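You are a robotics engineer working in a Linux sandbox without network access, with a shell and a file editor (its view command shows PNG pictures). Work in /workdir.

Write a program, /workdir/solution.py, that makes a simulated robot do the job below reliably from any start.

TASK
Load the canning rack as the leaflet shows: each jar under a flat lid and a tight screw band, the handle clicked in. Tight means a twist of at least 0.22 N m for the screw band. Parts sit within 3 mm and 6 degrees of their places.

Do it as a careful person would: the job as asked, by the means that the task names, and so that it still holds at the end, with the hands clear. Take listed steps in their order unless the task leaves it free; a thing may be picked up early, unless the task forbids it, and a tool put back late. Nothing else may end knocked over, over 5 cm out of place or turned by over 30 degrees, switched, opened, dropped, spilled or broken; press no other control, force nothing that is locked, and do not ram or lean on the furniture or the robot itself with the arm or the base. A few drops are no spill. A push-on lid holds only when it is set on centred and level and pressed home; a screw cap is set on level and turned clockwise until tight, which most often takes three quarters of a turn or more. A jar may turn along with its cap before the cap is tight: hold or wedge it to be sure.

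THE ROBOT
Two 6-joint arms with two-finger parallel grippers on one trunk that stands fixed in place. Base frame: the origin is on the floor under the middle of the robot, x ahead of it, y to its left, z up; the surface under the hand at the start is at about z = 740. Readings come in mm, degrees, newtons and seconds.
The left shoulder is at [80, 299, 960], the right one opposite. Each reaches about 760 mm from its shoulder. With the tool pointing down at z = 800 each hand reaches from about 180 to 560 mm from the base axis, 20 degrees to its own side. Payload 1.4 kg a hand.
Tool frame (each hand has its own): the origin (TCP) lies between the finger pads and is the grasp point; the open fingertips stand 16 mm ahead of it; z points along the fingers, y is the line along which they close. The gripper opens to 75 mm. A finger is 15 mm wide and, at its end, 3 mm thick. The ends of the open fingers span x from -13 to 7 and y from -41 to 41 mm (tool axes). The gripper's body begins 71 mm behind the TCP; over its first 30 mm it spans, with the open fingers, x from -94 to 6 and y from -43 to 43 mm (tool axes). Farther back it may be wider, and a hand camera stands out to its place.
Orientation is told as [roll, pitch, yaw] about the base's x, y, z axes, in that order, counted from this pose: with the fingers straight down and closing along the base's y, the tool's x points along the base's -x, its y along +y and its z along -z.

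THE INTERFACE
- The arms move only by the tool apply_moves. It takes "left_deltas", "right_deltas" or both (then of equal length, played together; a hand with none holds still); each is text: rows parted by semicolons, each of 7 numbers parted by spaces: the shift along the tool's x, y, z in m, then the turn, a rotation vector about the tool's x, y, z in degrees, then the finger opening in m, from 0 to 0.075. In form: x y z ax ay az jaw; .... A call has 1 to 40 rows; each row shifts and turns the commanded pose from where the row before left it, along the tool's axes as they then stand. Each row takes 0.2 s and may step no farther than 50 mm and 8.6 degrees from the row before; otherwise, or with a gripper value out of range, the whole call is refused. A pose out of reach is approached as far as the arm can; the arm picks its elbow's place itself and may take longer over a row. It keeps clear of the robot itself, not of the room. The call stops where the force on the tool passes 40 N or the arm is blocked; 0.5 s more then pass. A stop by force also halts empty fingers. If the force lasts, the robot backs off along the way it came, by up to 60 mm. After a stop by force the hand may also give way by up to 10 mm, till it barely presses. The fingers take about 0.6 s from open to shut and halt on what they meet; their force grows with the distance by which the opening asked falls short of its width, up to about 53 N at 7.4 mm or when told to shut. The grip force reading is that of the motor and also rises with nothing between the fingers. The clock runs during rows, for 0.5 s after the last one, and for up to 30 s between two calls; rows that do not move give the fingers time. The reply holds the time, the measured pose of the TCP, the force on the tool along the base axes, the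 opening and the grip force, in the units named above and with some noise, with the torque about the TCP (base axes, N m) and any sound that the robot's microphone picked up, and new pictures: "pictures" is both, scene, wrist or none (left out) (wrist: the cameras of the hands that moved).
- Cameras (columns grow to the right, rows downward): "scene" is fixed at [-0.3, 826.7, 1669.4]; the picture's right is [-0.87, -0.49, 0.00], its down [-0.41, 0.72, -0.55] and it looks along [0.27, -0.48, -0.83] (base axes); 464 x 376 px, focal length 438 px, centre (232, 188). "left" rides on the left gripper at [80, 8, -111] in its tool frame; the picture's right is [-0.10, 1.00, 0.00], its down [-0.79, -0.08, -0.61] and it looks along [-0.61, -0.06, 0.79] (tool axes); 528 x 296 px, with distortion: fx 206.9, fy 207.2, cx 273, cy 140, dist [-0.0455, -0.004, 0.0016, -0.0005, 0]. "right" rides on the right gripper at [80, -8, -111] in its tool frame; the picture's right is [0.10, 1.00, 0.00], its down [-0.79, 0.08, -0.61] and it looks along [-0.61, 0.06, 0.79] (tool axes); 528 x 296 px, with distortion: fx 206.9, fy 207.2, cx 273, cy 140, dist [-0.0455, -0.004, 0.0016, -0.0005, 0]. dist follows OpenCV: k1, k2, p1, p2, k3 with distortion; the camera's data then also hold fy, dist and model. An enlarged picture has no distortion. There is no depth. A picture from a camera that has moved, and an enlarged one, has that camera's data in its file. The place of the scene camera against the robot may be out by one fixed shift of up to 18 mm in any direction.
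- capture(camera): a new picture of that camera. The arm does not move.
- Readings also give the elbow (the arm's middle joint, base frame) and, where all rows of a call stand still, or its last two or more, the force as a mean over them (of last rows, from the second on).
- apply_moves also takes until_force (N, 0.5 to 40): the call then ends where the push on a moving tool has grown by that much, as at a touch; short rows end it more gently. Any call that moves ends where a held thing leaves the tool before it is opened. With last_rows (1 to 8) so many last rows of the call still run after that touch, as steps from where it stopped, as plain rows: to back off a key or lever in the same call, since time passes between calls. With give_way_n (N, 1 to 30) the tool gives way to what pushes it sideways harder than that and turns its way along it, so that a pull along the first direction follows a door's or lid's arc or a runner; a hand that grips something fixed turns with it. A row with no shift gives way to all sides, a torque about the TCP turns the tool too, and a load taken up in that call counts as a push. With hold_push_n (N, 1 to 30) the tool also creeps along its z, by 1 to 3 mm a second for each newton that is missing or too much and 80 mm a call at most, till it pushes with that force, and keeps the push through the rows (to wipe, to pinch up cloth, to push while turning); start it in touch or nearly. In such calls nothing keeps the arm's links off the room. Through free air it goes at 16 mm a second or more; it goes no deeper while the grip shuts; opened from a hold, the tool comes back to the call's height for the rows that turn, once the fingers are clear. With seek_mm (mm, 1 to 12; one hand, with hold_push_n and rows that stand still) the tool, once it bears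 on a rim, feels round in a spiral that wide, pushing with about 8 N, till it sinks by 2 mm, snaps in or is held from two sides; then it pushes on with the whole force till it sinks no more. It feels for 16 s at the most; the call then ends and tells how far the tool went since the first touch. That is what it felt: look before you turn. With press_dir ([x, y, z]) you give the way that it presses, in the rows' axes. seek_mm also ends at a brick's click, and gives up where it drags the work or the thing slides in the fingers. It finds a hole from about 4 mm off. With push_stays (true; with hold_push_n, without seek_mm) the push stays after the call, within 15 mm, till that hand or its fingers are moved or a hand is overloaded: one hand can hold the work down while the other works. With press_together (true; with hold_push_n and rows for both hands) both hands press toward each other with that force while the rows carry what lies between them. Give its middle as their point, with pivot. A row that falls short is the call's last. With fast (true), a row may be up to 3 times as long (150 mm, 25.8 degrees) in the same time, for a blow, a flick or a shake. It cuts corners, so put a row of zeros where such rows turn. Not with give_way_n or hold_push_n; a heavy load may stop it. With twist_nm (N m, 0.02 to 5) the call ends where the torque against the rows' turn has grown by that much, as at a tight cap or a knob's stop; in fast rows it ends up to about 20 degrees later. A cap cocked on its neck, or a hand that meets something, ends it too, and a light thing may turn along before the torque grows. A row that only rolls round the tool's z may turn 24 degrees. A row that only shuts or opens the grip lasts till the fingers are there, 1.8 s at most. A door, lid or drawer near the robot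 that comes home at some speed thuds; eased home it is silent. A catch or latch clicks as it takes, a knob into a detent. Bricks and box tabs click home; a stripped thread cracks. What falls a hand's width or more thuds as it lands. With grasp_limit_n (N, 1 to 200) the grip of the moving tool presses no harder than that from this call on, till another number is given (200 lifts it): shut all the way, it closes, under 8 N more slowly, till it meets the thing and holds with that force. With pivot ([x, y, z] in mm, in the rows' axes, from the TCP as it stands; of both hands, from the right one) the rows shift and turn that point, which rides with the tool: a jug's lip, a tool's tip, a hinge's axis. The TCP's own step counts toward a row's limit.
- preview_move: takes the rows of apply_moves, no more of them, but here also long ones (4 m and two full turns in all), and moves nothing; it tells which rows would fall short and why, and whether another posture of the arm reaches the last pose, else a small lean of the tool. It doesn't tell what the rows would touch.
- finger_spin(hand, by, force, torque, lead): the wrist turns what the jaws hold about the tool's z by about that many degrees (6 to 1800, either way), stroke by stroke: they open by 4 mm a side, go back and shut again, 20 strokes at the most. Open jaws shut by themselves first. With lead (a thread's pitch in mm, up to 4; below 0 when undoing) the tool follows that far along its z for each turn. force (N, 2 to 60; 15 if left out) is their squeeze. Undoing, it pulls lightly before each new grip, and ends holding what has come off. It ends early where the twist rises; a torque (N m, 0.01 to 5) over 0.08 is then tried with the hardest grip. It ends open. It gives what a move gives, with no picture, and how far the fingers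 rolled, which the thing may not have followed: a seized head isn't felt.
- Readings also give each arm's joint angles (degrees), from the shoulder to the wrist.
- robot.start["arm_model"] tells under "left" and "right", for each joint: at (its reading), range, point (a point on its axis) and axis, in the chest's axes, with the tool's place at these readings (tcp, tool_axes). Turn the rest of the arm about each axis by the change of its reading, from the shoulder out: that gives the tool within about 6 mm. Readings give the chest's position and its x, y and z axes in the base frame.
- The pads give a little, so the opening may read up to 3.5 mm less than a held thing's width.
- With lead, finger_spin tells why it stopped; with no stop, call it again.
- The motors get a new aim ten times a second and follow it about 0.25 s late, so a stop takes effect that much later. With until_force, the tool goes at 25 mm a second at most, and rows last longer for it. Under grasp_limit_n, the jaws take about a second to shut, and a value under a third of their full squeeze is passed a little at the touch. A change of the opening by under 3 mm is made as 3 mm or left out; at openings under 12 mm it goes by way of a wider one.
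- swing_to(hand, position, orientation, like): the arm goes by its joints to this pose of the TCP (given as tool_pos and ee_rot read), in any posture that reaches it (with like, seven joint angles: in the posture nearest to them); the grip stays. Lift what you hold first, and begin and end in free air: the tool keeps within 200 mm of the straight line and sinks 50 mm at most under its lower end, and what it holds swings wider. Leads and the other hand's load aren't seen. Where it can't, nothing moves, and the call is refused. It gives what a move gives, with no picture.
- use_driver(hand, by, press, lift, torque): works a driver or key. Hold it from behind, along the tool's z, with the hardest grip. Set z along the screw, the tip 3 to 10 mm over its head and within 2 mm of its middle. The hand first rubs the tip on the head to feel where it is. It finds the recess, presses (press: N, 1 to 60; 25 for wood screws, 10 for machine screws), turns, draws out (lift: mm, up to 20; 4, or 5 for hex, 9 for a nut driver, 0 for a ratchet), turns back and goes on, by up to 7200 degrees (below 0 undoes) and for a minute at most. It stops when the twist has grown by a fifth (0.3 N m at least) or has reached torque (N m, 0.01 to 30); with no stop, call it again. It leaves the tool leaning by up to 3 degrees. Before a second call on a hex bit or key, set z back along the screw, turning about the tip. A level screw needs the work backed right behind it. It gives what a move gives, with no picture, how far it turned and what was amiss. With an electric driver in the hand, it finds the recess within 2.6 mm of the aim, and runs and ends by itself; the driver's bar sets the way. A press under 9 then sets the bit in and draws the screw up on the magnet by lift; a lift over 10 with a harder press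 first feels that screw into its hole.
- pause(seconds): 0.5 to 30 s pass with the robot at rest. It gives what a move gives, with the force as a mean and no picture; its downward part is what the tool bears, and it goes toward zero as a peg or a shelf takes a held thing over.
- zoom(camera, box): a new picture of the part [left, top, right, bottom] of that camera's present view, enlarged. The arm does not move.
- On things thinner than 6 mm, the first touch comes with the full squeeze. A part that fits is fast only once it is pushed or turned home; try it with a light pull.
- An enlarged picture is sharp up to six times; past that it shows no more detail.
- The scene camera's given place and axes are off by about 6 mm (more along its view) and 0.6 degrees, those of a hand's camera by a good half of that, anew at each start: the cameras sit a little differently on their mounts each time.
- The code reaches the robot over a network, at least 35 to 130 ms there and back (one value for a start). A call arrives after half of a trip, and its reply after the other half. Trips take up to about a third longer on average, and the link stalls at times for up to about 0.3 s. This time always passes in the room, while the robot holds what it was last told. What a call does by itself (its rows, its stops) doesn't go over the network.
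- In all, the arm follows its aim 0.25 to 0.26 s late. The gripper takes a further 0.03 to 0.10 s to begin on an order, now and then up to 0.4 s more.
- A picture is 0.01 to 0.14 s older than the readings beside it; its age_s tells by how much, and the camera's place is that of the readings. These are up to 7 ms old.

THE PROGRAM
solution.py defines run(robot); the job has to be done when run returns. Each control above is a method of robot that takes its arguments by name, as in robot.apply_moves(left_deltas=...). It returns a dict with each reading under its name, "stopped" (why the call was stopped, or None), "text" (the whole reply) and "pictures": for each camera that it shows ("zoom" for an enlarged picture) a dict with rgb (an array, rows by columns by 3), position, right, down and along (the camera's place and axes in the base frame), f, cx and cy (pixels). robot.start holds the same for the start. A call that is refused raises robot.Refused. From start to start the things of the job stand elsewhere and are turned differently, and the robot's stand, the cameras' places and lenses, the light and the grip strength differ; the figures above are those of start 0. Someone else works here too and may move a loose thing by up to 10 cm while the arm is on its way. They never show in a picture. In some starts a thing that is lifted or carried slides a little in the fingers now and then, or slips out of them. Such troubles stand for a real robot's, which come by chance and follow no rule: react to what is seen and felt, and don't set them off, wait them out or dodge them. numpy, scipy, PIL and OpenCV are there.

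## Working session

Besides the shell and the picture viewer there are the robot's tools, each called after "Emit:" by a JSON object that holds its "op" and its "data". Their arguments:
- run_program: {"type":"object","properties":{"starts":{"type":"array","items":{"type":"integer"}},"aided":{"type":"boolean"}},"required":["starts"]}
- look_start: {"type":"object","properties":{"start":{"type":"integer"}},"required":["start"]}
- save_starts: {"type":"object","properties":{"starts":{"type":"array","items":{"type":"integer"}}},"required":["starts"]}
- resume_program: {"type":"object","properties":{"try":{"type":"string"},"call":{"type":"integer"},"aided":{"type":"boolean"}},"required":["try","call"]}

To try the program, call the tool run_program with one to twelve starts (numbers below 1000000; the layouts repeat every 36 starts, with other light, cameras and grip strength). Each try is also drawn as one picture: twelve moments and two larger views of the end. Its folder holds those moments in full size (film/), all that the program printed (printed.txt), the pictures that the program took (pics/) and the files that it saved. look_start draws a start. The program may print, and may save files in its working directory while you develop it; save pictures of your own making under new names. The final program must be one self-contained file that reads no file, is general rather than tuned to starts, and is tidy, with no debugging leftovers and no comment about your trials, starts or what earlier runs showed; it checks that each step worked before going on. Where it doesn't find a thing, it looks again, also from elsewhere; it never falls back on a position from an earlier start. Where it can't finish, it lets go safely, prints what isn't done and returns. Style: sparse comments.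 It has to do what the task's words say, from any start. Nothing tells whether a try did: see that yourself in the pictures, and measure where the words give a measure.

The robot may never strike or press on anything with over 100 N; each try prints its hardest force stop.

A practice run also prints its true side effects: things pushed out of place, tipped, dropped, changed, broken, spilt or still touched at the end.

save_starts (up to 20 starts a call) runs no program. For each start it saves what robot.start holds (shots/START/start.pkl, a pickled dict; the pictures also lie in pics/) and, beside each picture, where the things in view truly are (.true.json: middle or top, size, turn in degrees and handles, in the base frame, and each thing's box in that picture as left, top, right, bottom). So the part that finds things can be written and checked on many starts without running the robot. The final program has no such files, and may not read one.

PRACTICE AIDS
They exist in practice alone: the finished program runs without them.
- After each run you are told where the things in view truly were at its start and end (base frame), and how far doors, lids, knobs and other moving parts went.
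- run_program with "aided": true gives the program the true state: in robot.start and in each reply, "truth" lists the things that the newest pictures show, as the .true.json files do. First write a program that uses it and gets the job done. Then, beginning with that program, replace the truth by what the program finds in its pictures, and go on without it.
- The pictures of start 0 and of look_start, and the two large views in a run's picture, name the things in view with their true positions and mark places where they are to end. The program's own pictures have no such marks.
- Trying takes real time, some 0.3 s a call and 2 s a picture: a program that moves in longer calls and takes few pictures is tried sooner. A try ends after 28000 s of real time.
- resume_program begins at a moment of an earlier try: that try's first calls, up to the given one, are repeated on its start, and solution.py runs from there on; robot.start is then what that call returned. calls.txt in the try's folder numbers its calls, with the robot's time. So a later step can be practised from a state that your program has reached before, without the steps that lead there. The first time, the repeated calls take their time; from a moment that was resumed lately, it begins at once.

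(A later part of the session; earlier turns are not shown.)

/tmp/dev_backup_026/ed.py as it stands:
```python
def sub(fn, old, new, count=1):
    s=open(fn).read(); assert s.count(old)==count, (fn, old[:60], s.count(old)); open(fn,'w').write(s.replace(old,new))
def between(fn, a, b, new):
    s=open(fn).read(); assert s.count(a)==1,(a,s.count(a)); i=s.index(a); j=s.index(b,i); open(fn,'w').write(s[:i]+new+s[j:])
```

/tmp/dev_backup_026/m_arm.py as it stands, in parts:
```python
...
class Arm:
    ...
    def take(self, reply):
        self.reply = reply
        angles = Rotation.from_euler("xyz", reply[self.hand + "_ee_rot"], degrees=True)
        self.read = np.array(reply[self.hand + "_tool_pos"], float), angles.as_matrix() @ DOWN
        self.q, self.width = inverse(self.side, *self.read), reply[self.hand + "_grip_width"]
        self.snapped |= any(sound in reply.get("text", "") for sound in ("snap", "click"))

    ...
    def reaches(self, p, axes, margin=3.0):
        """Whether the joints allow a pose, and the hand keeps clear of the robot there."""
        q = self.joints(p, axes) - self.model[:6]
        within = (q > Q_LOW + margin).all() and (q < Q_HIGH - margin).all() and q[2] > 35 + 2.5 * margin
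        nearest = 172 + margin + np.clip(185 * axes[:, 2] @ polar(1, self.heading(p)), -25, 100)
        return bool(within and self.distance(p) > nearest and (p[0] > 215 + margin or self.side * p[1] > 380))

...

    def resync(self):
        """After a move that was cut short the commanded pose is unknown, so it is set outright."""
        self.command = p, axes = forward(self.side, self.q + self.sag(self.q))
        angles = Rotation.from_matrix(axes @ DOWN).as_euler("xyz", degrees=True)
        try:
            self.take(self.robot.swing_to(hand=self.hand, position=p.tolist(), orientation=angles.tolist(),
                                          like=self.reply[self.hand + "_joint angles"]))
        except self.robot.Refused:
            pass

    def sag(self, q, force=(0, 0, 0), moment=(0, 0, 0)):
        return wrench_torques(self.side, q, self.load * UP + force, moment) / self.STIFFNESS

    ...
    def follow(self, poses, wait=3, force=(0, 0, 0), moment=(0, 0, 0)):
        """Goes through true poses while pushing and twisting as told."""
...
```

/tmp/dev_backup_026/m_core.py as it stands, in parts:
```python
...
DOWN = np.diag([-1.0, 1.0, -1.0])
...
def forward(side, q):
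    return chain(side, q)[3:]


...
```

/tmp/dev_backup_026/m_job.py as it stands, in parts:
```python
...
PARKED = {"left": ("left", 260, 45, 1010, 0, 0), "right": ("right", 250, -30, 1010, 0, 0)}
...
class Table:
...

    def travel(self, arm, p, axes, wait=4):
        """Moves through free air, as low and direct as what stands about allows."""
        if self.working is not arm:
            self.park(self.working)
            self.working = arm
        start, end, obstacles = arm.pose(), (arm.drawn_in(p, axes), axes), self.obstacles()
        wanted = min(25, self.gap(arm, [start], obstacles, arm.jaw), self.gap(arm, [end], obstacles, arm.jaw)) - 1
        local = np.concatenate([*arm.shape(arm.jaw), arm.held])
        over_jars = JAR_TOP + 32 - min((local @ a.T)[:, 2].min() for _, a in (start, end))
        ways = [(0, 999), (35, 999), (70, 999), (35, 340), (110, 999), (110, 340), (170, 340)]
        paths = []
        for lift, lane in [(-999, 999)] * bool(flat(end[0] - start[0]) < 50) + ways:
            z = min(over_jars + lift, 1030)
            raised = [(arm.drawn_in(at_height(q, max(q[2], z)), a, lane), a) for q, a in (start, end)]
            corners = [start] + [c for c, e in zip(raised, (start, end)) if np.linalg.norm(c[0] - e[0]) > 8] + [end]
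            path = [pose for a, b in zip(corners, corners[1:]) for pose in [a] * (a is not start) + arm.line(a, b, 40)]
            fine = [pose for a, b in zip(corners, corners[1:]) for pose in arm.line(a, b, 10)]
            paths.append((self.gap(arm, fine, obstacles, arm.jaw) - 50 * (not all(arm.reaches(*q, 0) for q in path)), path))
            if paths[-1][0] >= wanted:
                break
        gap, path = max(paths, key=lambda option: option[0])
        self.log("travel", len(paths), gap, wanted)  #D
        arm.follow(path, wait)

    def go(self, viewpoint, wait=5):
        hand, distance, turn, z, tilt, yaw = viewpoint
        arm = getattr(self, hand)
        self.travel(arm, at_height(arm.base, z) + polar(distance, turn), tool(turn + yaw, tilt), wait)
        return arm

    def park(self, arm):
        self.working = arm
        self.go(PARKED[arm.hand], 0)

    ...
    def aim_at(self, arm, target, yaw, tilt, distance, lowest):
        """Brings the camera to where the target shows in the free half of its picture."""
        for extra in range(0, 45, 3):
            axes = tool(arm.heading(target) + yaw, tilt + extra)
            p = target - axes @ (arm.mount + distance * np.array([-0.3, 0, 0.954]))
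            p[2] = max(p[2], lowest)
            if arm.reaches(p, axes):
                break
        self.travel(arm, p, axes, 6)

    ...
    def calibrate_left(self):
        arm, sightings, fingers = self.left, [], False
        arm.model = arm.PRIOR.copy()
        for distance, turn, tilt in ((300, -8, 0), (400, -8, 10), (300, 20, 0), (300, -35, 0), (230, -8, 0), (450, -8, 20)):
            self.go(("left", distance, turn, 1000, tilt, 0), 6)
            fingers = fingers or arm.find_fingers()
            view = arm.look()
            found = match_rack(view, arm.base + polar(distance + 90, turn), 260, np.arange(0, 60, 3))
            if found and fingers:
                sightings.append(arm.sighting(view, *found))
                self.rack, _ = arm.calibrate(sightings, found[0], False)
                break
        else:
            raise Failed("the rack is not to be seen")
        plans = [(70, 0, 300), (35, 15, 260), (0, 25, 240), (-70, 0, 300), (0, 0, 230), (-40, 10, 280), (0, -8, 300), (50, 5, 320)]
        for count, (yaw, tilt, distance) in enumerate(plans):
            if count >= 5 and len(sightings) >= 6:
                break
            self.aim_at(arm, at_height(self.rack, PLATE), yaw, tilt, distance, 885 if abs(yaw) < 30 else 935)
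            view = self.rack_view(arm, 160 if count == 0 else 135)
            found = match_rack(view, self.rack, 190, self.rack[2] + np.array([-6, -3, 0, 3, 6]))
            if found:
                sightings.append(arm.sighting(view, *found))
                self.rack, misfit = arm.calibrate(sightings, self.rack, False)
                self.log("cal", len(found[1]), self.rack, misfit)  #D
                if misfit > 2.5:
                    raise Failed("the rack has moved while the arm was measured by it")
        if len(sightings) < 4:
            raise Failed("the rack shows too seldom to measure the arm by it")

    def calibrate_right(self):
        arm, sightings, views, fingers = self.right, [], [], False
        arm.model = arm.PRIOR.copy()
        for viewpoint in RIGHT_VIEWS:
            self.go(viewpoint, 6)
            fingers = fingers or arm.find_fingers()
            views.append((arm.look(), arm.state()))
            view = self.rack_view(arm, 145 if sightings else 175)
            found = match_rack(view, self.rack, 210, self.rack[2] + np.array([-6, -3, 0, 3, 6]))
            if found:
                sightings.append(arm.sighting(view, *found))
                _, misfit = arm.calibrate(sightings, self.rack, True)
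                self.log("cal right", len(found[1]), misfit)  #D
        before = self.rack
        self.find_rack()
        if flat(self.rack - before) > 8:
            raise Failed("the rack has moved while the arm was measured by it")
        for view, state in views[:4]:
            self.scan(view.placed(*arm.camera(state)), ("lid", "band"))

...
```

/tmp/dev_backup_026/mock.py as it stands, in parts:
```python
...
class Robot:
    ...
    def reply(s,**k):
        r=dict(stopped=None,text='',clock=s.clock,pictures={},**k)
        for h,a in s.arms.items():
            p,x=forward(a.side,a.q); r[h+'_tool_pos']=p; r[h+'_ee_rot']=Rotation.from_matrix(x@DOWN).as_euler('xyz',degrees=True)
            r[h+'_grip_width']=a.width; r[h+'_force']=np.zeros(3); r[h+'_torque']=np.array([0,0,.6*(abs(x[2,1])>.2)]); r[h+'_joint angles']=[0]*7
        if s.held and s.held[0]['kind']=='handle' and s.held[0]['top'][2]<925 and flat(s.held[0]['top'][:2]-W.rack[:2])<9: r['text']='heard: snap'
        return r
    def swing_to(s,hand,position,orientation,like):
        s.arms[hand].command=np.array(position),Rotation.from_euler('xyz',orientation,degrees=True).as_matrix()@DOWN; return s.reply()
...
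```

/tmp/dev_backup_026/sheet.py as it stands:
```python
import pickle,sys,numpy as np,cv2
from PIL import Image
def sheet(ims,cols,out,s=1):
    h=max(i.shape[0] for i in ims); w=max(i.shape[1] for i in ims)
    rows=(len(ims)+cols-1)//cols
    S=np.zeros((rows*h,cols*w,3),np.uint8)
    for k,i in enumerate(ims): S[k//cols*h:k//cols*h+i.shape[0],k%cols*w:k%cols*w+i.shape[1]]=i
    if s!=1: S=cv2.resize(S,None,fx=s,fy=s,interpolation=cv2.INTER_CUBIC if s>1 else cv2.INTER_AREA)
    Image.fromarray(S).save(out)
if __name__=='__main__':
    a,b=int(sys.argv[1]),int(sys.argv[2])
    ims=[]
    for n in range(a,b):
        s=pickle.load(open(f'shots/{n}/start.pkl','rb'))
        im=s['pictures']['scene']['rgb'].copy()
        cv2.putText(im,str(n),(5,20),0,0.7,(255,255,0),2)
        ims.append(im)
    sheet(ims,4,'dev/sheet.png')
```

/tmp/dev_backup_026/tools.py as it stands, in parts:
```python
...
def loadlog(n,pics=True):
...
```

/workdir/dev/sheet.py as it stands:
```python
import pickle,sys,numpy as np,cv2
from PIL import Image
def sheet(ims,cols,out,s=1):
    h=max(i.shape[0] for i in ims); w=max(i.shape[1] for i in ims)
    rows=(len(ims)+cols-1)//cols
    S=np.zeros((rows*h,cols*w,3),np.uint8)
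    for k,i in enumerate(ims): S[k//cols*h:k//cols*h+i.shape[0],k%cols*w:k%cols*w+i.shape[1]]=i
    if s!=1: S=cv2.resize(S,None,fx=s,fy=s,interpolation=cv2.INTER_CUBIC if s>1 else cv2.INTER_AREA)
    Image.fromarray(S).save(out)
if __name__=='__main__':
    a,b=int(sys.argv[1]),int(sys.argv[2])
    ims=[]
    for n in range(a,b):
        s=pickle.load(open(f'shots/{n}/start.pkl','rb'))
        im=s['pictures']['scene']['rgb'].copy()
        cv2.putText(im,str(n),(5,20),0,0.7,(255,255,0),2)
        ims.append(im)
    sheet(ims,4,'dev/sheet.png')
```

```bash
cd /workdir/dev; cat m_vis.py
```

```text
# ---------------------------------------------------------------- cameras

def tones(rgb):
    """Brightness, redness and yellowness, in which edges count alike in shade and in glare."""
    r, g, b = np.moveaxis(np.log(np.asarray(rgb, np.float32) + 12), -1, 0)
    return np.stack([(r + g + b) / 3, 1.4 * (r - g), 1.4 * (g - b)], -1)


class View:
    """A picture with its lens and its place in the room."""

    def __init__(self, picture, p, axes):
        self.rgb, self.blurred = picture["rgb"], {}
        self.p, self.axes = p, axes
        self.focal = np.array([picture["f"], picture.get("fy", picture["f"])])
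        self.dist = np.array(picture.get("dist", np.zeros(5)), float)
        self.centre = np.array([picture["cx"], picture["cy"]]) - (0.95 if self.dist.any() else 0.5)
        self.open = np.zeros(self.rgb.shape[:2], np.uint8)
        self.open[2:-2, 2:-2] = 1

    def placed(self, p, axes):
        other = copy.copy(self)
        other.p, other.axes = p, axes
        return other

    def project(self, points):
        c = (np.asarray(points, float) - self.p) @ self.axes
        depth = np.maximum(c[..., 2], 1e-3)
        x, y = np.clip(c[..., 0] / depth, -1.9, 1.9), np.clip(c[..., 1] / depth, -1.1, 1.1)
        k1, k2, p1, p2, k3 = self.dist
        r2 = x * x + y * y
        gain = 1 + r2 * (k1 + r2 * (k2 + r2 * k3))
        return np.stack([x * gain + 2 * p1 * x * y + p2 * (r2 + 2 * x * x),
                         y * gain + p1 * (r2 + 2 * y * y) + 2 * p2 * x * y], -1) * self.focal + self.centre

    def scale(self, point):
        return self.focal[0] / np.linalg.norm(point - self.p)

    def onto(self, point, z):
        """Where the line of sight through a point meets a level."""
        return self.p + (point - self.p) * (z - self.p[2]) / (point[2] - self.p[2])

    def without(self, *solids):
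        """The same view, blind where these convex clouds of points stand."""
        other = copy.copy(self)
        other.open = self.open.copy()
        for points in solids:
            cv2.fillConvexPoly(other.open, cv2.convexHull(np.rint(self.project(points)).astype(np.int32)), 0)
        return other

    def free(self, pixels):
        h, w = self.open.shape
        at = np.rint(pixels).astype(int)
        return self.open[at[..., 1].clip(0, h - 1), at[..., 0].clip(0, w - 1)] > 0

    def sample(self, pixels, blur=0.0):
        if blur not in self.blurred:
            image = self.rgb.astype(np.float32)
            self.blurred[blur] = cv2.GaussianBlur(image, (0, 0), blur) if blur else image
        uv = np.asarray(pixels, np.float32)
        return cv2.remap(self.blurred[blur], uv[..., 0], uv[..., 1], cv2.INTER_LINEAR, borderMode=cv2.BORDER_REPLICATE)

    def footprint(self, z):
        """Middle and half width of what the picture shows well on a level."""
        grid = at_height(self.p, z) + lattice(20, 420, 420, 0)
        grid = grid[self.free(self.project(grid)) & (flat(grid - self.p) < 1.5 * (self.p[2] - z))]
        low, high = (grid.min(0), grid.max(0)) if len(grid) else (at_height(self.p, z),) * 2
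        return (low + high) / 2, int((high - low).max() / 2 + 20)

    def from_above(self, centre, half, step=1.0, axes=np.eye(3)):
        """The picture as seen square on to a plane through centre, and where it is valid."""
        g = np.arange(-half, half + step / 2, step)
        grid = centre + g[:, None, None] * axes[:, 0] + g[None, :, None] * axes[:, 1]
        pixels = self.project(grid)
        blur = round(0.3 * step * self.scale(centre), 1)
        return self.sample(pixels, blur if blur > 0.4 else 0.0), self.free(pixels), grid


def peaks(score, size, least):
    i, j = np.nonzero((score == ndimage.maximum_filter(score, size)) & (score > least))
    order = np.argsort(-score[i, j])
    return i[order], j[order]


# ---------------------------------------------------------------- outlines

def normals_of(view, points, tangents):
    pixels = view.project(points)
    along = view.project(points + 0.01 * tangents) - pixels
    return pixels, along[..., ::-1] * [1, -1] / (np.linalg.norm(along, axis=-1, keepdims=True) + 1e-12)


def find_edges(view, pixels, normals, reach, weights):
    """Offsets along the normals to the best edges nearby, and how clear they are."""
    offsets = np.arange(-reach - 1, reach + 1.1, 0.5)
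    grid = pixels[:, None] + offsets[None, :, None] * normals[:, None]
    along = normals[:, ::-1] * [-1, 1]
    colour = sum(view.sample(grid + s * along[:, None], 0.7) for s in (-2, -1, 0, 1, 2)) / 5
    t = tones(colour) * weights
    steps = np.linalg.norm(t[:, 4:] - t[:, :-4], axis=-1) * view.free(grid[:, 2:-2])
    offsets, rows = offsets[2:-2], np.arange(len(pixels))
    k = np.clip((steps * np.exp(-0.5 * (offsets / reach) ** 2)).argmax(1), 2, len(offsets) - 3)
    # the edge lies where the colour itself is half way, not its logarithm
    window = colour[rows[:, None], k[:, None] + np.arange(-2, 7)]
    change = window[:, -1] - window[:, 0]
    share = ((window - window[:, :1]) * change[:, None]).sum(-1) / ((change ** 2).sum(-1)[:, None] + 1e-6)
    shift = np.clip(0.5 * (4.5 - share.clip(0, 1).sum(1)), -1, 1)
    return offsets[k] + shift, np.clip(steps[rows, k] / 0.2 - 0.25, 0, 1)


def fit_edges(view, edges, centre, axes, spread, weights):
    """Place and axes of a thing whose edges lie within 3 mm of the guess, and the share of them that is seen."""
    prior, scale, x = np.array(spread, float), view.scale(centre), np.zeros(5)

    def turned(v):
        return axes @ rot([v[3], v[4], 0])

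    for reach in (3.0 * scale, 2.0 * scale, 1.2 * scale, 3, 2.5):
        def outline(v):
            return centre + v[:3] + edges[0] @ turned(v).T

        pixels, normals = normals_of(view, outline(x), edges[1] @ turned(x).T)
        slopes = np.array([((view.project(outline(x + 0.1 * e)) - pixels) * normals).sum(1) / 0.1 for e in np.eye(5)]).T
        found, clear = find_edges(view, pixels, normals, max(reach, 2.5), weights)
        step, noise = np.zeros(5), 0.6 + 0.3 * scale
        for width in np.geomspace(max(reach, 2), max(reach / 4, 0.6), 6):
            weight = clear / (1 + ((found - slopes @ step) / width) ** 2) ** 2 / noise ** 2
            step = np.linalg.solve(slopes.T * weight @ slopes + np.diag(prior ** -2),
                                   slopes.T @ (weight * found) - x / prior ** 2)
        x = x + step
    hits = (np.abs(found - slopes @ step) < 0.7 + 0.1 * scale) & (clear > 0.2)
    return centre + x[:3], turned(x), hits.sum() / max(view.free(pixels).sum(), 0.7 * len(hits))


def along_line(corners, count):
    t = (np.arange(count)[:, None] + 0.5) / count
    points = np.concatenate([a + t * (b - a) for a, b in zip(corners, corners[1:])])
    return points, np.repeat(np.diff(corners, axis=0), count, 0)


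def silhouette(view, profile, centre, axes):
    """Evenly spread points and tangents round a convex turned shape, in its own axes."""
    cloud = np.concatenate([circle(r, z, 10) for r, z in profile])
    pixels = view.project(centre + cloud @ axes.T).astype(np.float32)
    hull = cv2.convexHull(pixels, returnPoints=False).ravel()
    hull = np.r_[hull, hull[0]]
    run = np.r_[0, np.cumsum(np.linalg.norm(np.diff(pixels[hull], axis=0), axis=1))]
    points = np.array([np.interp(np.arange(72) / 72 * run[-1], run, c) for c in cloud[hull].T]).T
    return points, np.roll(points, -1, 0) - np.roll(points, 1, 0)


def contrast(view, edges, centres, axes, weights, most, gap=0.6):
    """For each of many places: how much more of a tone lies inside the outline than outside."""
    pixels, normals = normals_of(view, centres[:, None] + edges[0] @ axes.T, edges[1] @ axes.T)
    gap = 1 + gap * view.scale(centres.mean(0))
    step = (tones(view.sample(pixels - gap * normals, 1.0)) - tones(view.sample(pixels + gap * normals, 1.0))) @ weights
    seen = view.free(pixels)
    return (step.clip(-most / 2, most) * seen).sum(1) / np.maximum(seen.sum(1), 0.8 * seen.shape[1]) / most


def lattice(step, *halves):
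    return np.array(list(itertools.product(*(np.arange(-h, h + 0.01, step) for h in halves))))


# ---------------------------------------------------------------- jars, lids, bands and the handle

# Circles about the middle of a thing's top: radius, height, and how far a point may face the camera to show
OUTLINE = {
    "jar": [(20.55, -7.4, -1, 0.2), (20.65, 0.0, 0.6, 1)],
    "lid": [(24.2, -0.1, -1, 0.15), (24.2, -2.1, 0.15, 1)],
    "band": [(19.85, 0.0, -1, 1), (26.8, -0.3, -1, 0.1)],
}
RINGS = {"jar": (-6.0, [20.5]), "lid": (-1.0, [24.5]), "band": (0.0, [20.0, 27.0])}
TONE_WEIGHTS = {"jar": (0.5, 1.0, 0.3), "lid": (0.6, 1.0, 1.0), "band": (1.0, 1.0, 1.0)}
KNOB = [(10.7, 0.0), (12.5, -0.7), (13.2, -2.5), (13.2, -32.0), (12.5, -33.8), (10.7, -34.5)]
KNOB_TOP = 911.0
JELLY_TONE = (0.0, 0.6, -0.8)
JELLY = [(19.4, 30.0), (24.0, 19.0), (24.0, -27.0), (21.0, -31.0)]


def ring_kernel(radius):
    i, j = np.mgrid[-31:32, -31:32].astype(np.float32)
    weight = np.exp(-0.5 * ((np.hypot(i, j) - radius) / 0.8) ** 2)
    angle = 2 * np.arctan2(j, i)
    return np.array([weight * np.cos(angle), weight * np.sin(angle), weight]) / weight.sum()


def ring_map(view, kind, centre, half, axes=np.eye(3)):
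    """For each place round centre: how well the edges there run in this kind's circles."""
    height, radii = RINGS[kind]
    top, valid, grid = view.from_above(centre + height * axes[:, 2], half + 30, 1.0, axes)
    t = cv2.GaussianBlur(tones(top) * np.float32(TONE_WEIGHTS[kind]), (0, 0), 0.8)
    gi, gj = (cv2.Sobel(t, -1, *d) / 8 for d in ((0, 1), (1, 0)))
    power = (gi * gi + gj * gj).sum(-1) + 0.025 ** 2
    valid = ndimage.binary_erosion(valid, iterations=2).astype(np.float32)
    fields = [valid * (gi * gi - gj * gj).sum(-1) / power, valid * 2 * (gi * gj).sum(-1) / power, valid]
    kernel = sum(ring_kernel(r) for r in radii) / len(radii)
    a, b, seen = (cv2.filter2D(f, -1, k.astype(np.float32))[30:-30, 30:-30] for f, k in zip(fields, kernel))
    return (a + b) / np.maximum(seen, 0.7), grid[30:-30, 30:-30] - height * axes[:, 2]


def fit_round(view, kind, centre, depth, lean, axes=np.eye(3)):
    ring = circle(1.0, 0, 3)
    facing = ring @ polar(1, bearing((view.p - centre) @ axes))
    parts = [(ring[(facing >= low) & (facing <= high)], r, z) for r, z, low, high in OUTLINE[kind]]
    edges = np.concatenate([u * r + z * UP for u, r, z in parts]), np.concatenate([np.cross(UP, u) for u, _, _ in parts])
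    return fit_edges(view, edges, centre, axes, [20, 20, depth, lean, lean], TONE_WEIGHTS[kind])


def ring_tones(view, centre, axes, *radii, rank=50):
    pixels = view.project(centre + np.concatenate([circle(r, 0, 12) for r in radii]) @ axes.T)
    seen = view.free(pixels)
    return np.percentile(tones(view.sample(pixels[None], 0.7))[0][seen if seen.any() else ~seen], rank, 0)


def measure(view, kind, guess, within=12, depth=6.0, axes=np.eye(3)):
    """The best fit of a jar's, lid's or band's top near the guess: middle, axes and the share of edges seen."""
    best = guess, axes, 0.0
    leans = [np.zeros(3)] + [polar(16, a) for a in range(0, 360, 60)] * (kind != "jar")
    for lean, drop in itertools.product(leans, [0] + [5, -5, 10] * (within > 5)):
        plane = rot(lean) @ axes
        score, grid = ring_map(view, kind, guess - drop * UP, within, plane)
        for start in grid[peaks(score, 5, max(0.7 * score.max(), 0.2))][:2]:
            fit = fit_round(view, kind, start, depth, 0.01 if kind == "jar" else 8.0, plane)
            best = max(best, fit, key=lambda f: f[2])
        if best[2] > 0.8:
            break
    return best


def coloured_like(view, kind, centre, axes):
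    centre = centre + RINGS[kind][0] * axes[:, 2]
    inner, rim, outer = (ring_tones(view, centre, axes, *radii) for radii in ((5, 10, 15), (22.5, 24), (33, 37)))
    if kind == "jar":
        glaring = inner[0] > outer[0] - 0.2 and inner[1] > 0.08
        red = ring_tones(view, centre, axes, 10, 16, rank=85)[1] > 0.8
        return inner[1] > 0.9 or ((glaring or red) and inner[2] < 0.25 + 0.2 * inner[1])
    if kind == "lid":
        glaring = inner[0] > 5.2 and rim[2] > 0.28 and inner[1] < 0.45
        return glaring or (min(inner[2], rim[2]) > 0.66 and inner[1] < 0.62 * inner[2])
    if centre[2] > PLATE + 55:
        return abs(rim[1]) < 0.28 and rim[2] < min(0.45, inner[2] - 0.15)
    return abs(rim[1]) < 0.28 and rim[2] < 0.38 and inner[2] < 0.75 and inner[0] < 5.3


def identify(view, kind, guess, within, depth, axis=UP):
    """Top and axis of a jar, lid or band near the guess, or None."""
    centre, axes, share = measure(view, kind, guess, within, depth, levelling(axis).T)
    needed = 0.5 if coloured_like(view, kind, centre, axes) else 0.85
    LOG.write(f"   identify {kind} {fmt(centre)} {fmt(centre - guess)} share {share:.2f}/{needed} lean {fmt(rotvec(axes))}\n")  #D
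    return (centre, axes[:, 2]) if share > needed and np.linalg.norm(centre - guess) < within + 12 else None


def find_round(view, kind, z, allowed):
    """Merit and place of all that looks like this kind on a level."""
    score, grid = ring_map(view, kind, *view.footprint(z))
    found = []
    for i, j in list(zip(*peaks(score, 25, 0.3)))[:30]:
        if allowed(grid[i, j]) and coloured_like(view, kind, grid[i, j], np.eye(3)):
            centre, axes, share = measure(view, kind, grid[i, j], 3)
            if share > 0.6 and share * score[i, j] > 0.27 and coloured_like(view, kind, centre, axes):
                found.append((share * score[i, j], view.onto(centre, z)))
    return found


def blobs(view, z, weights, radius, least):
    """Places on a level where a tone stands out from what lies round it."""
    top, valid, grid = view.from_above(*view.footprint(z), 2.0)
    field, valid = tones(top) @ np.float32(weights), valid.astype(np.float32)
    near, far = (cv2.GaussianBlur(field * valid, (0, 0), s) / (cv2.GaussianBlur(valid, (0, 0), s) + 1e-3)
                 for s in (radius / 4, radius))
    return grid[peaks((near - far) * valid, radius, least)][:5]


def measure_knob(view, guess, within=12, depth=4.0):
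    edges = silhouette(view, KNOB, guess, np.eye(3))
    centres = guess + lattice(2.0, within, within, 0)
    merit = contrast(view, edges, centres, np.eye(3), [-1, 0, 0], 0.5)
    centre = centres[merit.argmax()]
    edges = silhouette(view, KNOB, centre, np.eye(3))
    centre, _, share = fit_edges(view, edges, centre, np.eye(3), [20, 20, depth, 0.01, 0.01], (1, 0.5, 0.5))
    inside = ring_tones(view, centre - 16 * UP, np.eye(3), 3, 7)
    return share * merit.max() * (np.abs(inside[1:]).max() < 0.25), centre


def find_knob(view, allowed):
    fits = [measure_knob(view, at_height(spot, KNOB_TOP), 16) for spot in blobs(view, KNOB_TOP - 16, (-1, 0, 0), 14, 0.2)
            if allowed(spot)]
    return [(merit, view.onto(top, KNOB_TOP)) for merit, top in fits if merit > 0.4]


def measure_rod(view, tip, axis):
    """The middle of the rod's end, at the given height along it, and the share of its edges that is seen."""
    axes = levelling(axis).T
    edges = silhouette(view, [(4.0, 0.0), (4.0, 120.0)], tip, axes)
    edges = tuple(e[edges[0][:, 2] < 70] for e in edges)
    around = circle(1.0, 0, 10)
    around = around[around @ polar(1, bearing((view.p - tip) @ axes)) > 0.2]
    edges = np.r_[edges[0], 4 * around], np.r_[edges[1], np.cross(UP, around)]
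    fits = [fit_edges(view, edges, tip + shift, axes, [4, 4, 0.01, 1, 1], (1, 0.5, 0.5)) for shift in lattice(4, 8, 8, 0)]
    return max(fits, key=lambda fit: fit[2] - flat(fit[0] - tip) / 100)[::2]


def measure_socket(view, guess, within=10):
    around = circle(1.0, 0, 10)
    edges = 4.5 * around, np.cross(around, UP)
    centres = guess + lattice(0.5, within, within, 0)
    merit = contrast(view, edges, centres, np.eye(3), [-1, 0, 0], 0.4)
    centre, _, share = fit_edges(view, edges, centres[merit.argmax()], np.eye(3), [1, 1, 0.01, 0.01, 0.01], (1, 0, 0))
    return centre if merit.max() > 0.8 and share > 0.45 else None


def lying_axes(heading):
    return rz(heading) @ ry(90)


def measure_lying(view, guess, within=12):
    """Merit, middle and the mouth's heading of a jar on its side."""
    fits = []
    for heading in range(0, 360, 12):
        axes = lying_axes(heading)
        edges, centres = silhouette(view, JELLY, guess, axes), guess + lattice(3.0, within, within, 0)
        merit = contrast(view, edges, centres, axes, JELLY_TONE, 0.25, 2.5)
        fits.append((merit.max(), centres[merit.argmax()], heading))
    first = max(fits, key=lambda f: f[0])
    other = max((f for f in fits if abs(wrap(f[2] - first[2])) > 140), key=lambda f: f[0])
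    fits = []
    for _, centre, rough in (first, other):
        for heading in rough + np.arange(-9, 10, 3.0):
            axes = lying_axes(heading)
            edges, centres = silhouette(view, JELLY, centre, axes), centre + lattice(1.0, 3, 3, 0)
            merit = contrast(view, edges, centres, axes, JELLY_TONE, 0.25, 1.2)
            fits.append((merit.max(), centres[merit.argmax()], heading))
    return max(fits, key=lambda f: f[0])


def find_lying(view, allowed):
    fits = [measure_lying(view, spot) for spot in blobs(view, BOARD + 23, JELLY_TONE, 28, 0.1) if allowed(spot)]
    return [fit for fit in fits if fit[0] > 0.4]


# ---------------------------------------------------------------- the rack

RING_RADIUS = 85.0
HOLES = np.array([polar(r, 30 + 60 * k) for r in (40, 106) for k in range(6)]
                 + [polar(RING_RADIUS, 60 * k) + polar(12, 60 * k + 120 * j) for k in range(6) for j in range(3)])


def rack_holes(rack):
    return HOLES @ rz(rack[2]).T + at_height(rack, PLATE)


def dark_spots(view, centre, half):
    top, valid, grid = view.from_above(at_height(centre, PLATE), half)
    smooth = cv2.GaussianBlur(np.log(top.mean(-1) + 25), (0, 0), 2.8)
    xx, yy, xy = (cv2.Sobel(smooth, -1, i, j) / 4 for i, j in ((2, 0), (0, 2), (1, 1)))
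    e = ((xx + yy) / 2 - np.hypot((xx - yy) / 2, xy)) * 2.8 ** 2
    i, j = peaks(e, 7, 0.1)
    keep = ndimage.binary_erosion(valid, iterations=5)[i, j]
    i, j = i[keep], j[keep]
    di = (e[i - 1, j] - e[i + 1, j]) / (2 * (e[i - 1, j] - 2 * e[i, j] + e[i + 1, j]) - 1e-9)
    dj = (e[i, j - 1] - e[i, j + 1]) / (2 * (e[i, j - 1] - 2 * e[i, j] + e[i, j + 1]) - 1e-9)
    return grid[i, j] + np.c_[di, dj, 0 * di]


def vote_for_rack(spots, yaws, scales):
    best = (0.0, None, None)
    for yaw in yaws:
        for scale in scales:
            pattern = scale * HOLES @ rz(yaw).T
            votes = (spots[:, None, :2] - pattern[None, :, :2]).reshape(-1, 2)
            low = votes.min(0)
            cells = np.rint((votes - low) / 2).astype(int)
            tally = np.zeros(cells.max(0) + 1, np.float32)
            np.add.at(tally, tuple(cells.T), 1)
            tally = cv2.GaussianBlur(tally, (7, 7), 1.3, borderType=cv2.BORDER_CONSTANT)
            peak = np.unravel_index(tally.argmax(), tally.shape)
            if tally[peak] > best[0]:
                centre = low + 2 * np.array(peak)
                best = (tally[peak], np.r_[centre, yaw], pattern + at_height(centre, PLATE))
    return best[1:]


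def match_rack(view, centre, half, yaws):
    """Rough rack pose, hole numbers and hole pixels in a view whose own pose may be degrees off."""
    spots = dark_spots(view, centre, half)
    if len(spots) < 8:
        return None
    rack, expected = vote_for_rack(spots, yaws, (0.9, 0.95, 1.0, 1.05, 1.1))
    holes, fitted, x = rack_holes(rack), view, np.zeros(6)
    for tolerance in (6, 5, 3, 2):
        gaps = np.linalg.norm(spots[:, None] - expected[None], axis=-1)
        ids = np.nonzero(gaps.min(0) < tolerance)[0]
        if len(ids) < 8:
            return None
        pixels = fitted.project(spots[gaps.argmin(0)[ids]])

        def misfit(v):
            seen = view.placed(view.p + v[:3], rot(v[3:]) @ view.axes).project(holes[ids])
            return np.r_[(seen - pixels).ravel() / 0.3, v / [25, 25, 25, 5, 5, 5]]

        x = least_squares(misfit, x, loss="soft_l1").x
        fitted = view.placed(view.p + x[:3], rot(x[3:]) @ view.axes)
        spots, expected = dark_spots(fitted, rack, 130), holes
        if len(spots) < 8:
            return None
    return (rack, ids, pixels) if len(ids) >= 13 else None


def track_rack(view, rack, within, turn):
    """The rack's pose near the given one, the plate's height, and how many holes tell so."""
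    spots = dark_spots(view, rack, 125 + within)
    best = (0.0, None, None)
    for yaw in np.arange(-turn, turn + 0.1, 1.5):
        offsets = spots[:, None] - rack_holes(rack + [0, 0, yaw])[None]
        near = np.argwhere(flat(offsets) < within)
        shifts = offsets[tuple(near.T)]
        agree = np.exp(-(flat(shifts[:, None] - shifts[None]) / 2.5) ** 2)
        if len(near) and agree.sum(1).max() > best[0]:
            k = agree.sum(1).argmax()
            best = agree[k].sum(), near[agree[k] > 0.25], np.r_[shifts[k, :2], yaw, 0]
    if best[0] < 2:
        return rack, PLATE, 0
    pixels, scale = view.project(spots[best[1][:, 0]]), view.scale(at_height(rack, PLATE))

    def misfit(x):
        seen = view.project(rack_holes(rack + x[:3])[best[1][:, 1]] + x[3] * UP)
        return np.r_[(seen - pixels).ravel() / scale / 0.4, x[2] / turn, x[3] / 3]

    fit = least_squares(misfit, best[2], loss="cauchy")
    return rack + fit.x[:3], PLATE + fit.x[3], int((flat(fit.fun[:-2].reshape(-1, 2)) < 3).sum())
```

```bash
cd /workdir/dev; cat sq.py; cat st.py; ls /workdir/runs | tail -15; python3 - <<'E'
import pickle,glob
import numpy as np
np.set_printoptions(precision=1,suppress=True)
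n=0
for f in sorted(glob.glob('/workdir/runs/026_start*/log.pkl')):
    L=[]
    with open(f,'rb') as fh:
        try:
            while 1: L.append(pickle.load(fh))
        except Exception: pass
    for i,(k,name,kw,d) in enumerate(L):
        if name=='swing_to' and k>2 and n<14:
            p=L[i-1][3]; n+=1
            if 'left_tool_pos' in d and 'left_tool_pos' in p:
                h=kw['hand']
                print(f.split('/')[3],k,'dt %.2f'%(d['clock']-p['clock']),np.array(kw['position'])-d[h+'_tool_pos'],np.array(d[h+'_tool_pos'])-p[h+'_tool_pos'],[l for l in d['text'].splitlines() if not l.startswith(('left','right','clock','chest','head'))])
            else: print(k,d['text'][:200])
E
```

```text
from tools import *
exec(open('m_geo.py').read())
def sequence(run,s,a0,b0,hand='left'):
    L=loadlog((run,s),False); side=SIDE[hand]
    p,a=pose_of(L[0][3],hand)
    for n,name,kw,r in L[1:]:
        if name=='swing_to' and kw['hand']==hand: p=np.array(kw['position']); a=Rotation.from_euler('xyz',kw['orientation'],degrees=True).as_matrix()@DOWN
        if name=='apply_moves' and hand+'_deltas' in kw:
            for row in kw[hand+'_deltas'].split(';'):
                v=np.array(row.split(),float); p=p+a@v[:3]*1000; a=a@rot(v[3:6])
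            P,A=pose_of(r,hand); q=inverse(side,P,A); qc=inverse(side,p,a)
            if a0<=n<=b0: print(n,len(kw[hand+'_deltas'].split(';')),P,'q',q,'lead',qc-q,np.array(r.get(hand+'_mean force',r[hand+'_force'])).round(0))
        elif a0<=n<=b0: print(n,name,[(t['name'][-4:],t['centre'],t['tilt']) for t in r.get('truth',[]) if t['centre'][2]>780 and flat(np.array(t['centre'])-P)<60])
if __name__=='__main__': sequence(*map(int,sys.argv[1:5]),*sys.argv[5:])
"""Loads the program's state at a saved moment, without a robot: from st import *; job=at(run,start,call)"""
import os,sys,pickle,glob
from tools import loadlog,rgb,show
os.makedirs('/tmp/st',exist_ok=True); _cwd=os.getcwd()
_src=''.join(open('/workdir/dev/'+f).read() for f in 'm_geo.py m_vis.py m_arm.py m_job.py m_work.py m_dev.py'.split())
os.chdir('/tmp/st'); exec(compile(_src,'solution','exec')); os.chdir(_cwd)
np.set_printoptions(precision=2,suppress=True,linewidth=170)
class _R:
    class Refused(Exception): pass
    _n=0; clock=0; truth=[]
def at(run,s,n):
    f=open('/workdir/runs/%03d_start%d/states.pkl'%(run,s),'rb'); st=None
    while True:
        try: m,x=pickle.load(f)
        except EOFError: break
        if m<=n: st=x
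    r=_R(); L=loadlog((run,s)); r.start=L[0][3]
    for p in r.start['pictures'].values(): rgb(p)
    job=Job(r); job.restore(st); job.L=L
    return job
def view_at(job,n,hand='left'):
    e=job.L[n]; note=e[3]['note']; p=rgb(list(e[3]['pictures'].values())[0]); arm=getattr(job,hand)
    v=View(p,*note['camera']); old=arm.pose; arm.pose=lambda *a: note['pose']; arm.width=note['width']; v=arm.blinded(v); del arm.pose
    return v
024_start12
024_start13
024_start2
026_start1
026_start10
026_start13
026_start16
026_start17
026_start18
026_start2
026_start38
026_start4
026_start6
026_start7
026_start9
026_start16 60 dt 0.90 [ 4.6  3.5 13.4] [ 0.2  0.  -0.1] []
026_start16 446 dt 0.80 [0.3 0.5 0.1] [-0.3 -0.5 -0.1] []
026_start17 55 dt 0.80 [ 5.3  5.5 12.1] [-1.   0.5 -0.2] []
026_start18 656 dt 0.90 [-0.2  0.3 -0.7] [ 0.2 -0.3  0.7] []
026_start2 809 dt 0.90 [ 5.6 -1.9 14.8] [ -5.6   1.9 -14.8] []
026_start2 874 dt 0.80 [-0.6  0.4 -1.1] [ 0.6 -0.4  1.1] ['stops so far: 1']
026_start4 712 dt 0.80 [-0.4 -0.2  0. ] [0.4 0.2 0. ] ['stops so far: 1, the hardest at 40 N']
026_start6 201 dt 0.80 [ 0.1  0.3 -0.1] [-0.1 -0.3  0.1] []
026_start6 272 dt 0.80 [ 0.1  0.2 -0. ] [-0.1 -0.2  0. ] []
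```

```bash
cd /workdir/dev; python3 sq.py 26 2 804 812; grep -E "^(80[4-9]|81[0-2]) " ../runs/026_start2/notes.txt | cut -c1-420; python3 - <<'E'
from tools import *
L=loadlog((26,2),False)
for n in (808,809,810): print(n,L[n][1],L[n][3]['text'][-900:].replace('\n',' | '))
E
```

```text
804 2 [656.6 227.7 835.5] q [  2.2   62.77  47.03  39.33  62.79 -43.1 ] lead [-0.3   1.34  0.79  0.12  0.64  0.04] [-5. -1.  2.]
805 1 [657.5 228.1 837.1] q [  2.15  62.84  46.59  39.58  62.74 -43.23] lead [-0.25  1.27  1.23 -0.13  0.69  0.16] [2. 0. 0.]
806 15 [652.2 203.4 841.5] q [ 15.28  63.37  45.29  40.96 122.2   43.76] lead [-0.05  0.3   1.62 -0.94  0.54 -0.03] [-4.  1.  0.]
807 zoom [(' jar', [656.0, 220.0, 784.0], 0), (' lid', [656.0, 221.0, 821.0], 0)]
808 7 [653.3 203.1 846.3] q [ 15.46  73.73  22.52  58.95 124.58  55.02] lead [-1.46  5.47 -7.74 22.02 -0.44 27.2 ] [-2.  0.  0.]
809 swing_to [(' jar', [655.0, 222.0, 784.0], 0), (' lid', [655.0, 223.0, 821.0], 0)]
810 3 [656.4 206.7 842.3] q [ 15.39  74.93  21.43  58.61 125.96  55.5 ] lead [ 0.03  0.48  0.47  0.8  -0.09 -0.  ] [-3.  0.  0.]
811 3 [655.  207.2 846.1] q [ 15.39  75.78  18.73  60.79 126.02  55.57] lead [-0.   -0.44  2.7  -1.23 -0.06 -0.07] [-2.  0. -0.]
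812 3 [653.6 208.4 839.9] q [ 15.31  75.94  19.64  60.37 125.99  55.53] lead [ 0.08  0.71 -0.91  0.75  0.04  0.04] [-1. -0.  0.]
807 1148s band height -1.28
807 1148s wedge plan 34 -1 80.00
808 !! apply_moves None ["left hand out of reach, approached as far as the arm can: row 2 (row 2: the arm can't take that pose from this posture; short by 5.0 mm and 3.0 degrees)"]
812 1154s regrip [2.3 0.3 3.8]
808 apply_moves clock: 1149.6 | left_tool_pos: [653.3, 203.1, 846.3] | left_ee_rot: [-3.7, -41.5, 48.8] | left_force: [-2.3, 0.3, 0.0] | left_torque: [-0.03, 0.03, 0.0] | left_grip_width: 68.4 | left_gripper_force: 0.3 | left_joint angles: [15.4, 74.0, 0.0, 22.1, 59.2, 124.5, 55.0] | left_elbow: [324.0, 227.1, 1033.0] | left hand out of reach, approached as far as the arm can: row 2 (row 2: the arm can't take that pose from this posture; short by 5.0 mm and 3.0 degrees) | right_tool_pos: [272.9, -423.7, 1010.5] | right_ee_rot: [1.9, -0.3, -27.9] | right_force: [-0.3, 0.9, 0.0] | right_torque: [-0.02, -0.03, 0.03] | right_grip_width: 74.9 | right_gripper_force: 0.0 | right_joint angles: [-30.9, 4.1, 0.0, 93.4, 82.3, 88.0, -3.1] | right_elbow: [93.0, -319.8, 1222.9] | left joints allow a turn about the tool's z of: [0.0, 0.0] | chest position: [-0.1, 0.1, 959.9] | chest axes: [[1.0, 0.0, 0.0], [0.0, 1.0, 0.0], [0.0, 0.0, 1.0]]
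809 swing_to clock: 1150.5 | left_tool_pos: [647.7, 205.0, 831.5] | left_ee_rot: [-1.4, -40.5, 47.7] | left_force: [2.2, -0.5, -0.6] | left_torque: [0.01, 0.02, -0.01] | left_grip_width: 68.4 | left_gripper_force: 0.0 | left_joint angles: [15.4, 75.4, 0.0, 21.8, 60.2, 124.6, 55.5] | left_elbow: [325.9, 227.1, 1026.0] | right_tool_pos: [272.9, -423.7, 1010.5] | right_ee_rot: [1.9, -0.3, -27.9] | right_force: [-0.4, 0.7, 0.0] | right_torque: [0.04, 0.01, 0.03] | right_grip_width: 74.9 | right_gripper_force: 0.0 | right_joint angles: [-30.9, 4.1, 0.0, 93.4, 82.3, 88.0, -3.1] | right_elbow: [93.0, -319.8, 1222.9] | chest position: [-0.1, 0.1, 959.9] | chest axes: [[1.0, 0.0, 0.0], [0.0, 1.0, 0.0], [0.0, 0.0, 1.0]]
810 apply_moves clock: 1151.7 | left_tool_pos: [656.4, 206.7, 842.3] | left_ee_rot: [-3.7, -42.7, 49.8] | left_force: [-2.7, 0.3, 0.0] | left_torque: [0.0, 0.01, -0.04] | left_grip_width: 68.4 | left_gripper_force: 0.0 | left_joint angles: [15.4, 74.7, 0.0, 21.9, 58.4, 126.0, 55.5] | left_elbow: [325.1, 227.0, 1030.1] | right_tool_pos: [272.9, -423.7, 1010.5] | right_ee_rot: [1.9, -0.3, -27.9] | right_force: [0.4, 0.0, -0.6] | right_torque: [-0.01, -0.03, 0.01] | right_grip_width: 74.9 | right_gripper_force: 0.1 | right_joint angles: [-30.9, 4.1, 0.0, 93.4, 82.3, 88.0, -3.1] | right_elbow: [93.0, -319.8, 1222.9] | left joints allow a turn about the tool's z of: [0.0, -60.0] | chest position: [-0.1, 0.1, 959.9] | chest axes: [[1.0, 0.0, 0.0], [0.0, 1.0, 0.0], [0.0, 0.0, 1.0]]
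```

```bash
cd /workdir/dev; python3 - <<'E'
from ed import *
# 1 anchor
between('m_arm.py','    def resync(self):','    def sag(','''    def anchor(self):
        """Sets the commanded pose outright, as rows near the arm's limits can shift it unannounced."""
        p, axes = self.command
        angles = Rotation.from_matrix(axes @ DOWN).as_euler("xyz", degrees=True)
        try:
            self.take(self.robot.swing_to(hand=self.hand, position=p.tolist(), orientation=angles.tolist(),
                                          like=self.reply[self.hand + "_joint angles"]))
        except self.robot.Refused:
            pass

    def resync(self):
        """Commands the pose that the arm has, after a move that was cut short."""
        self.command = forward(self.side, self.q + self.sag(self.q))
        self.anchor()

''')
sub('m_arm.py','and q[2] > 35 + 2.5 * margin','and 35 + 2.5 * margin < q[2] < 153 - 2.5 * margin')
sub('m_job.py','def travel(self, arm, p, axes, wait=4):','def travel(self, arm, p, axes, wait=0):')
sub('m_job.py','''        arm.follow(path, wait)
''','''        arm.follow(path, wait)
        arm.anchor()
''')
sub('m_job.py','def go(self, viewpoint, wait=5):','def go(self, viewpoint, wait=1):')
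sub('m_job.py','self.go(PARKED[arm.hand], 0)','self.go(PARKED[arm.hand])')
sub('m_job.py','self.travel(arm, p, axes, 6)','self.travel(arm, p, axes, 2)')
sub('m_job.py','tilt, 0), 6)','tilt, 0), 2)')
sub('m_job.py','self.go(viewpoint, 6)','self.go(viewpoint, 2)')
E
grep -n "travel(" m_work.py | cut -c1-170
```

```text
81:            self.travel(arm, thing.place + above * UP - axes @ top, axes)
88:                self.travel(arm, found[0] + above * UP - axes @ top, axes, 0)
132:        self.travel(arm, place + 35 * UP - axes @ hold.top, axes, 1)
217:        self.travel(arm, start + 30 * UP - axes @ tips, axes)
259:        self.travel(arm, p + 65 * UP, axes, 1)
283:        self.travel(arm, p + 35 * UP, axes, 1)
339:        self.travel(self.left, target + at_height(offset, max(offset[2], 0.9 * above)) - axes @ hold.top, axes)
416:                self.travel(arm, guess + 42 * UP - tool(*plan[1:]) @ grip_point("lid", plan[2]), tool(*plan[1:]))
432:            self.travel(arm, place + 22 * UP - axes @ held, axes, 0)
553:            self.travel(arm, place + 35 * UP - axes @ top, axes)
634:            self.travel(arm, self.socket() + rz(yaw) @ [min(25 - 3 * hold.tilt, 0), aside, 80] - axes @ hold.foot, axes)
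662:        self.travel(arm, hole + 28 * UP - axes @ tip, axes)
```

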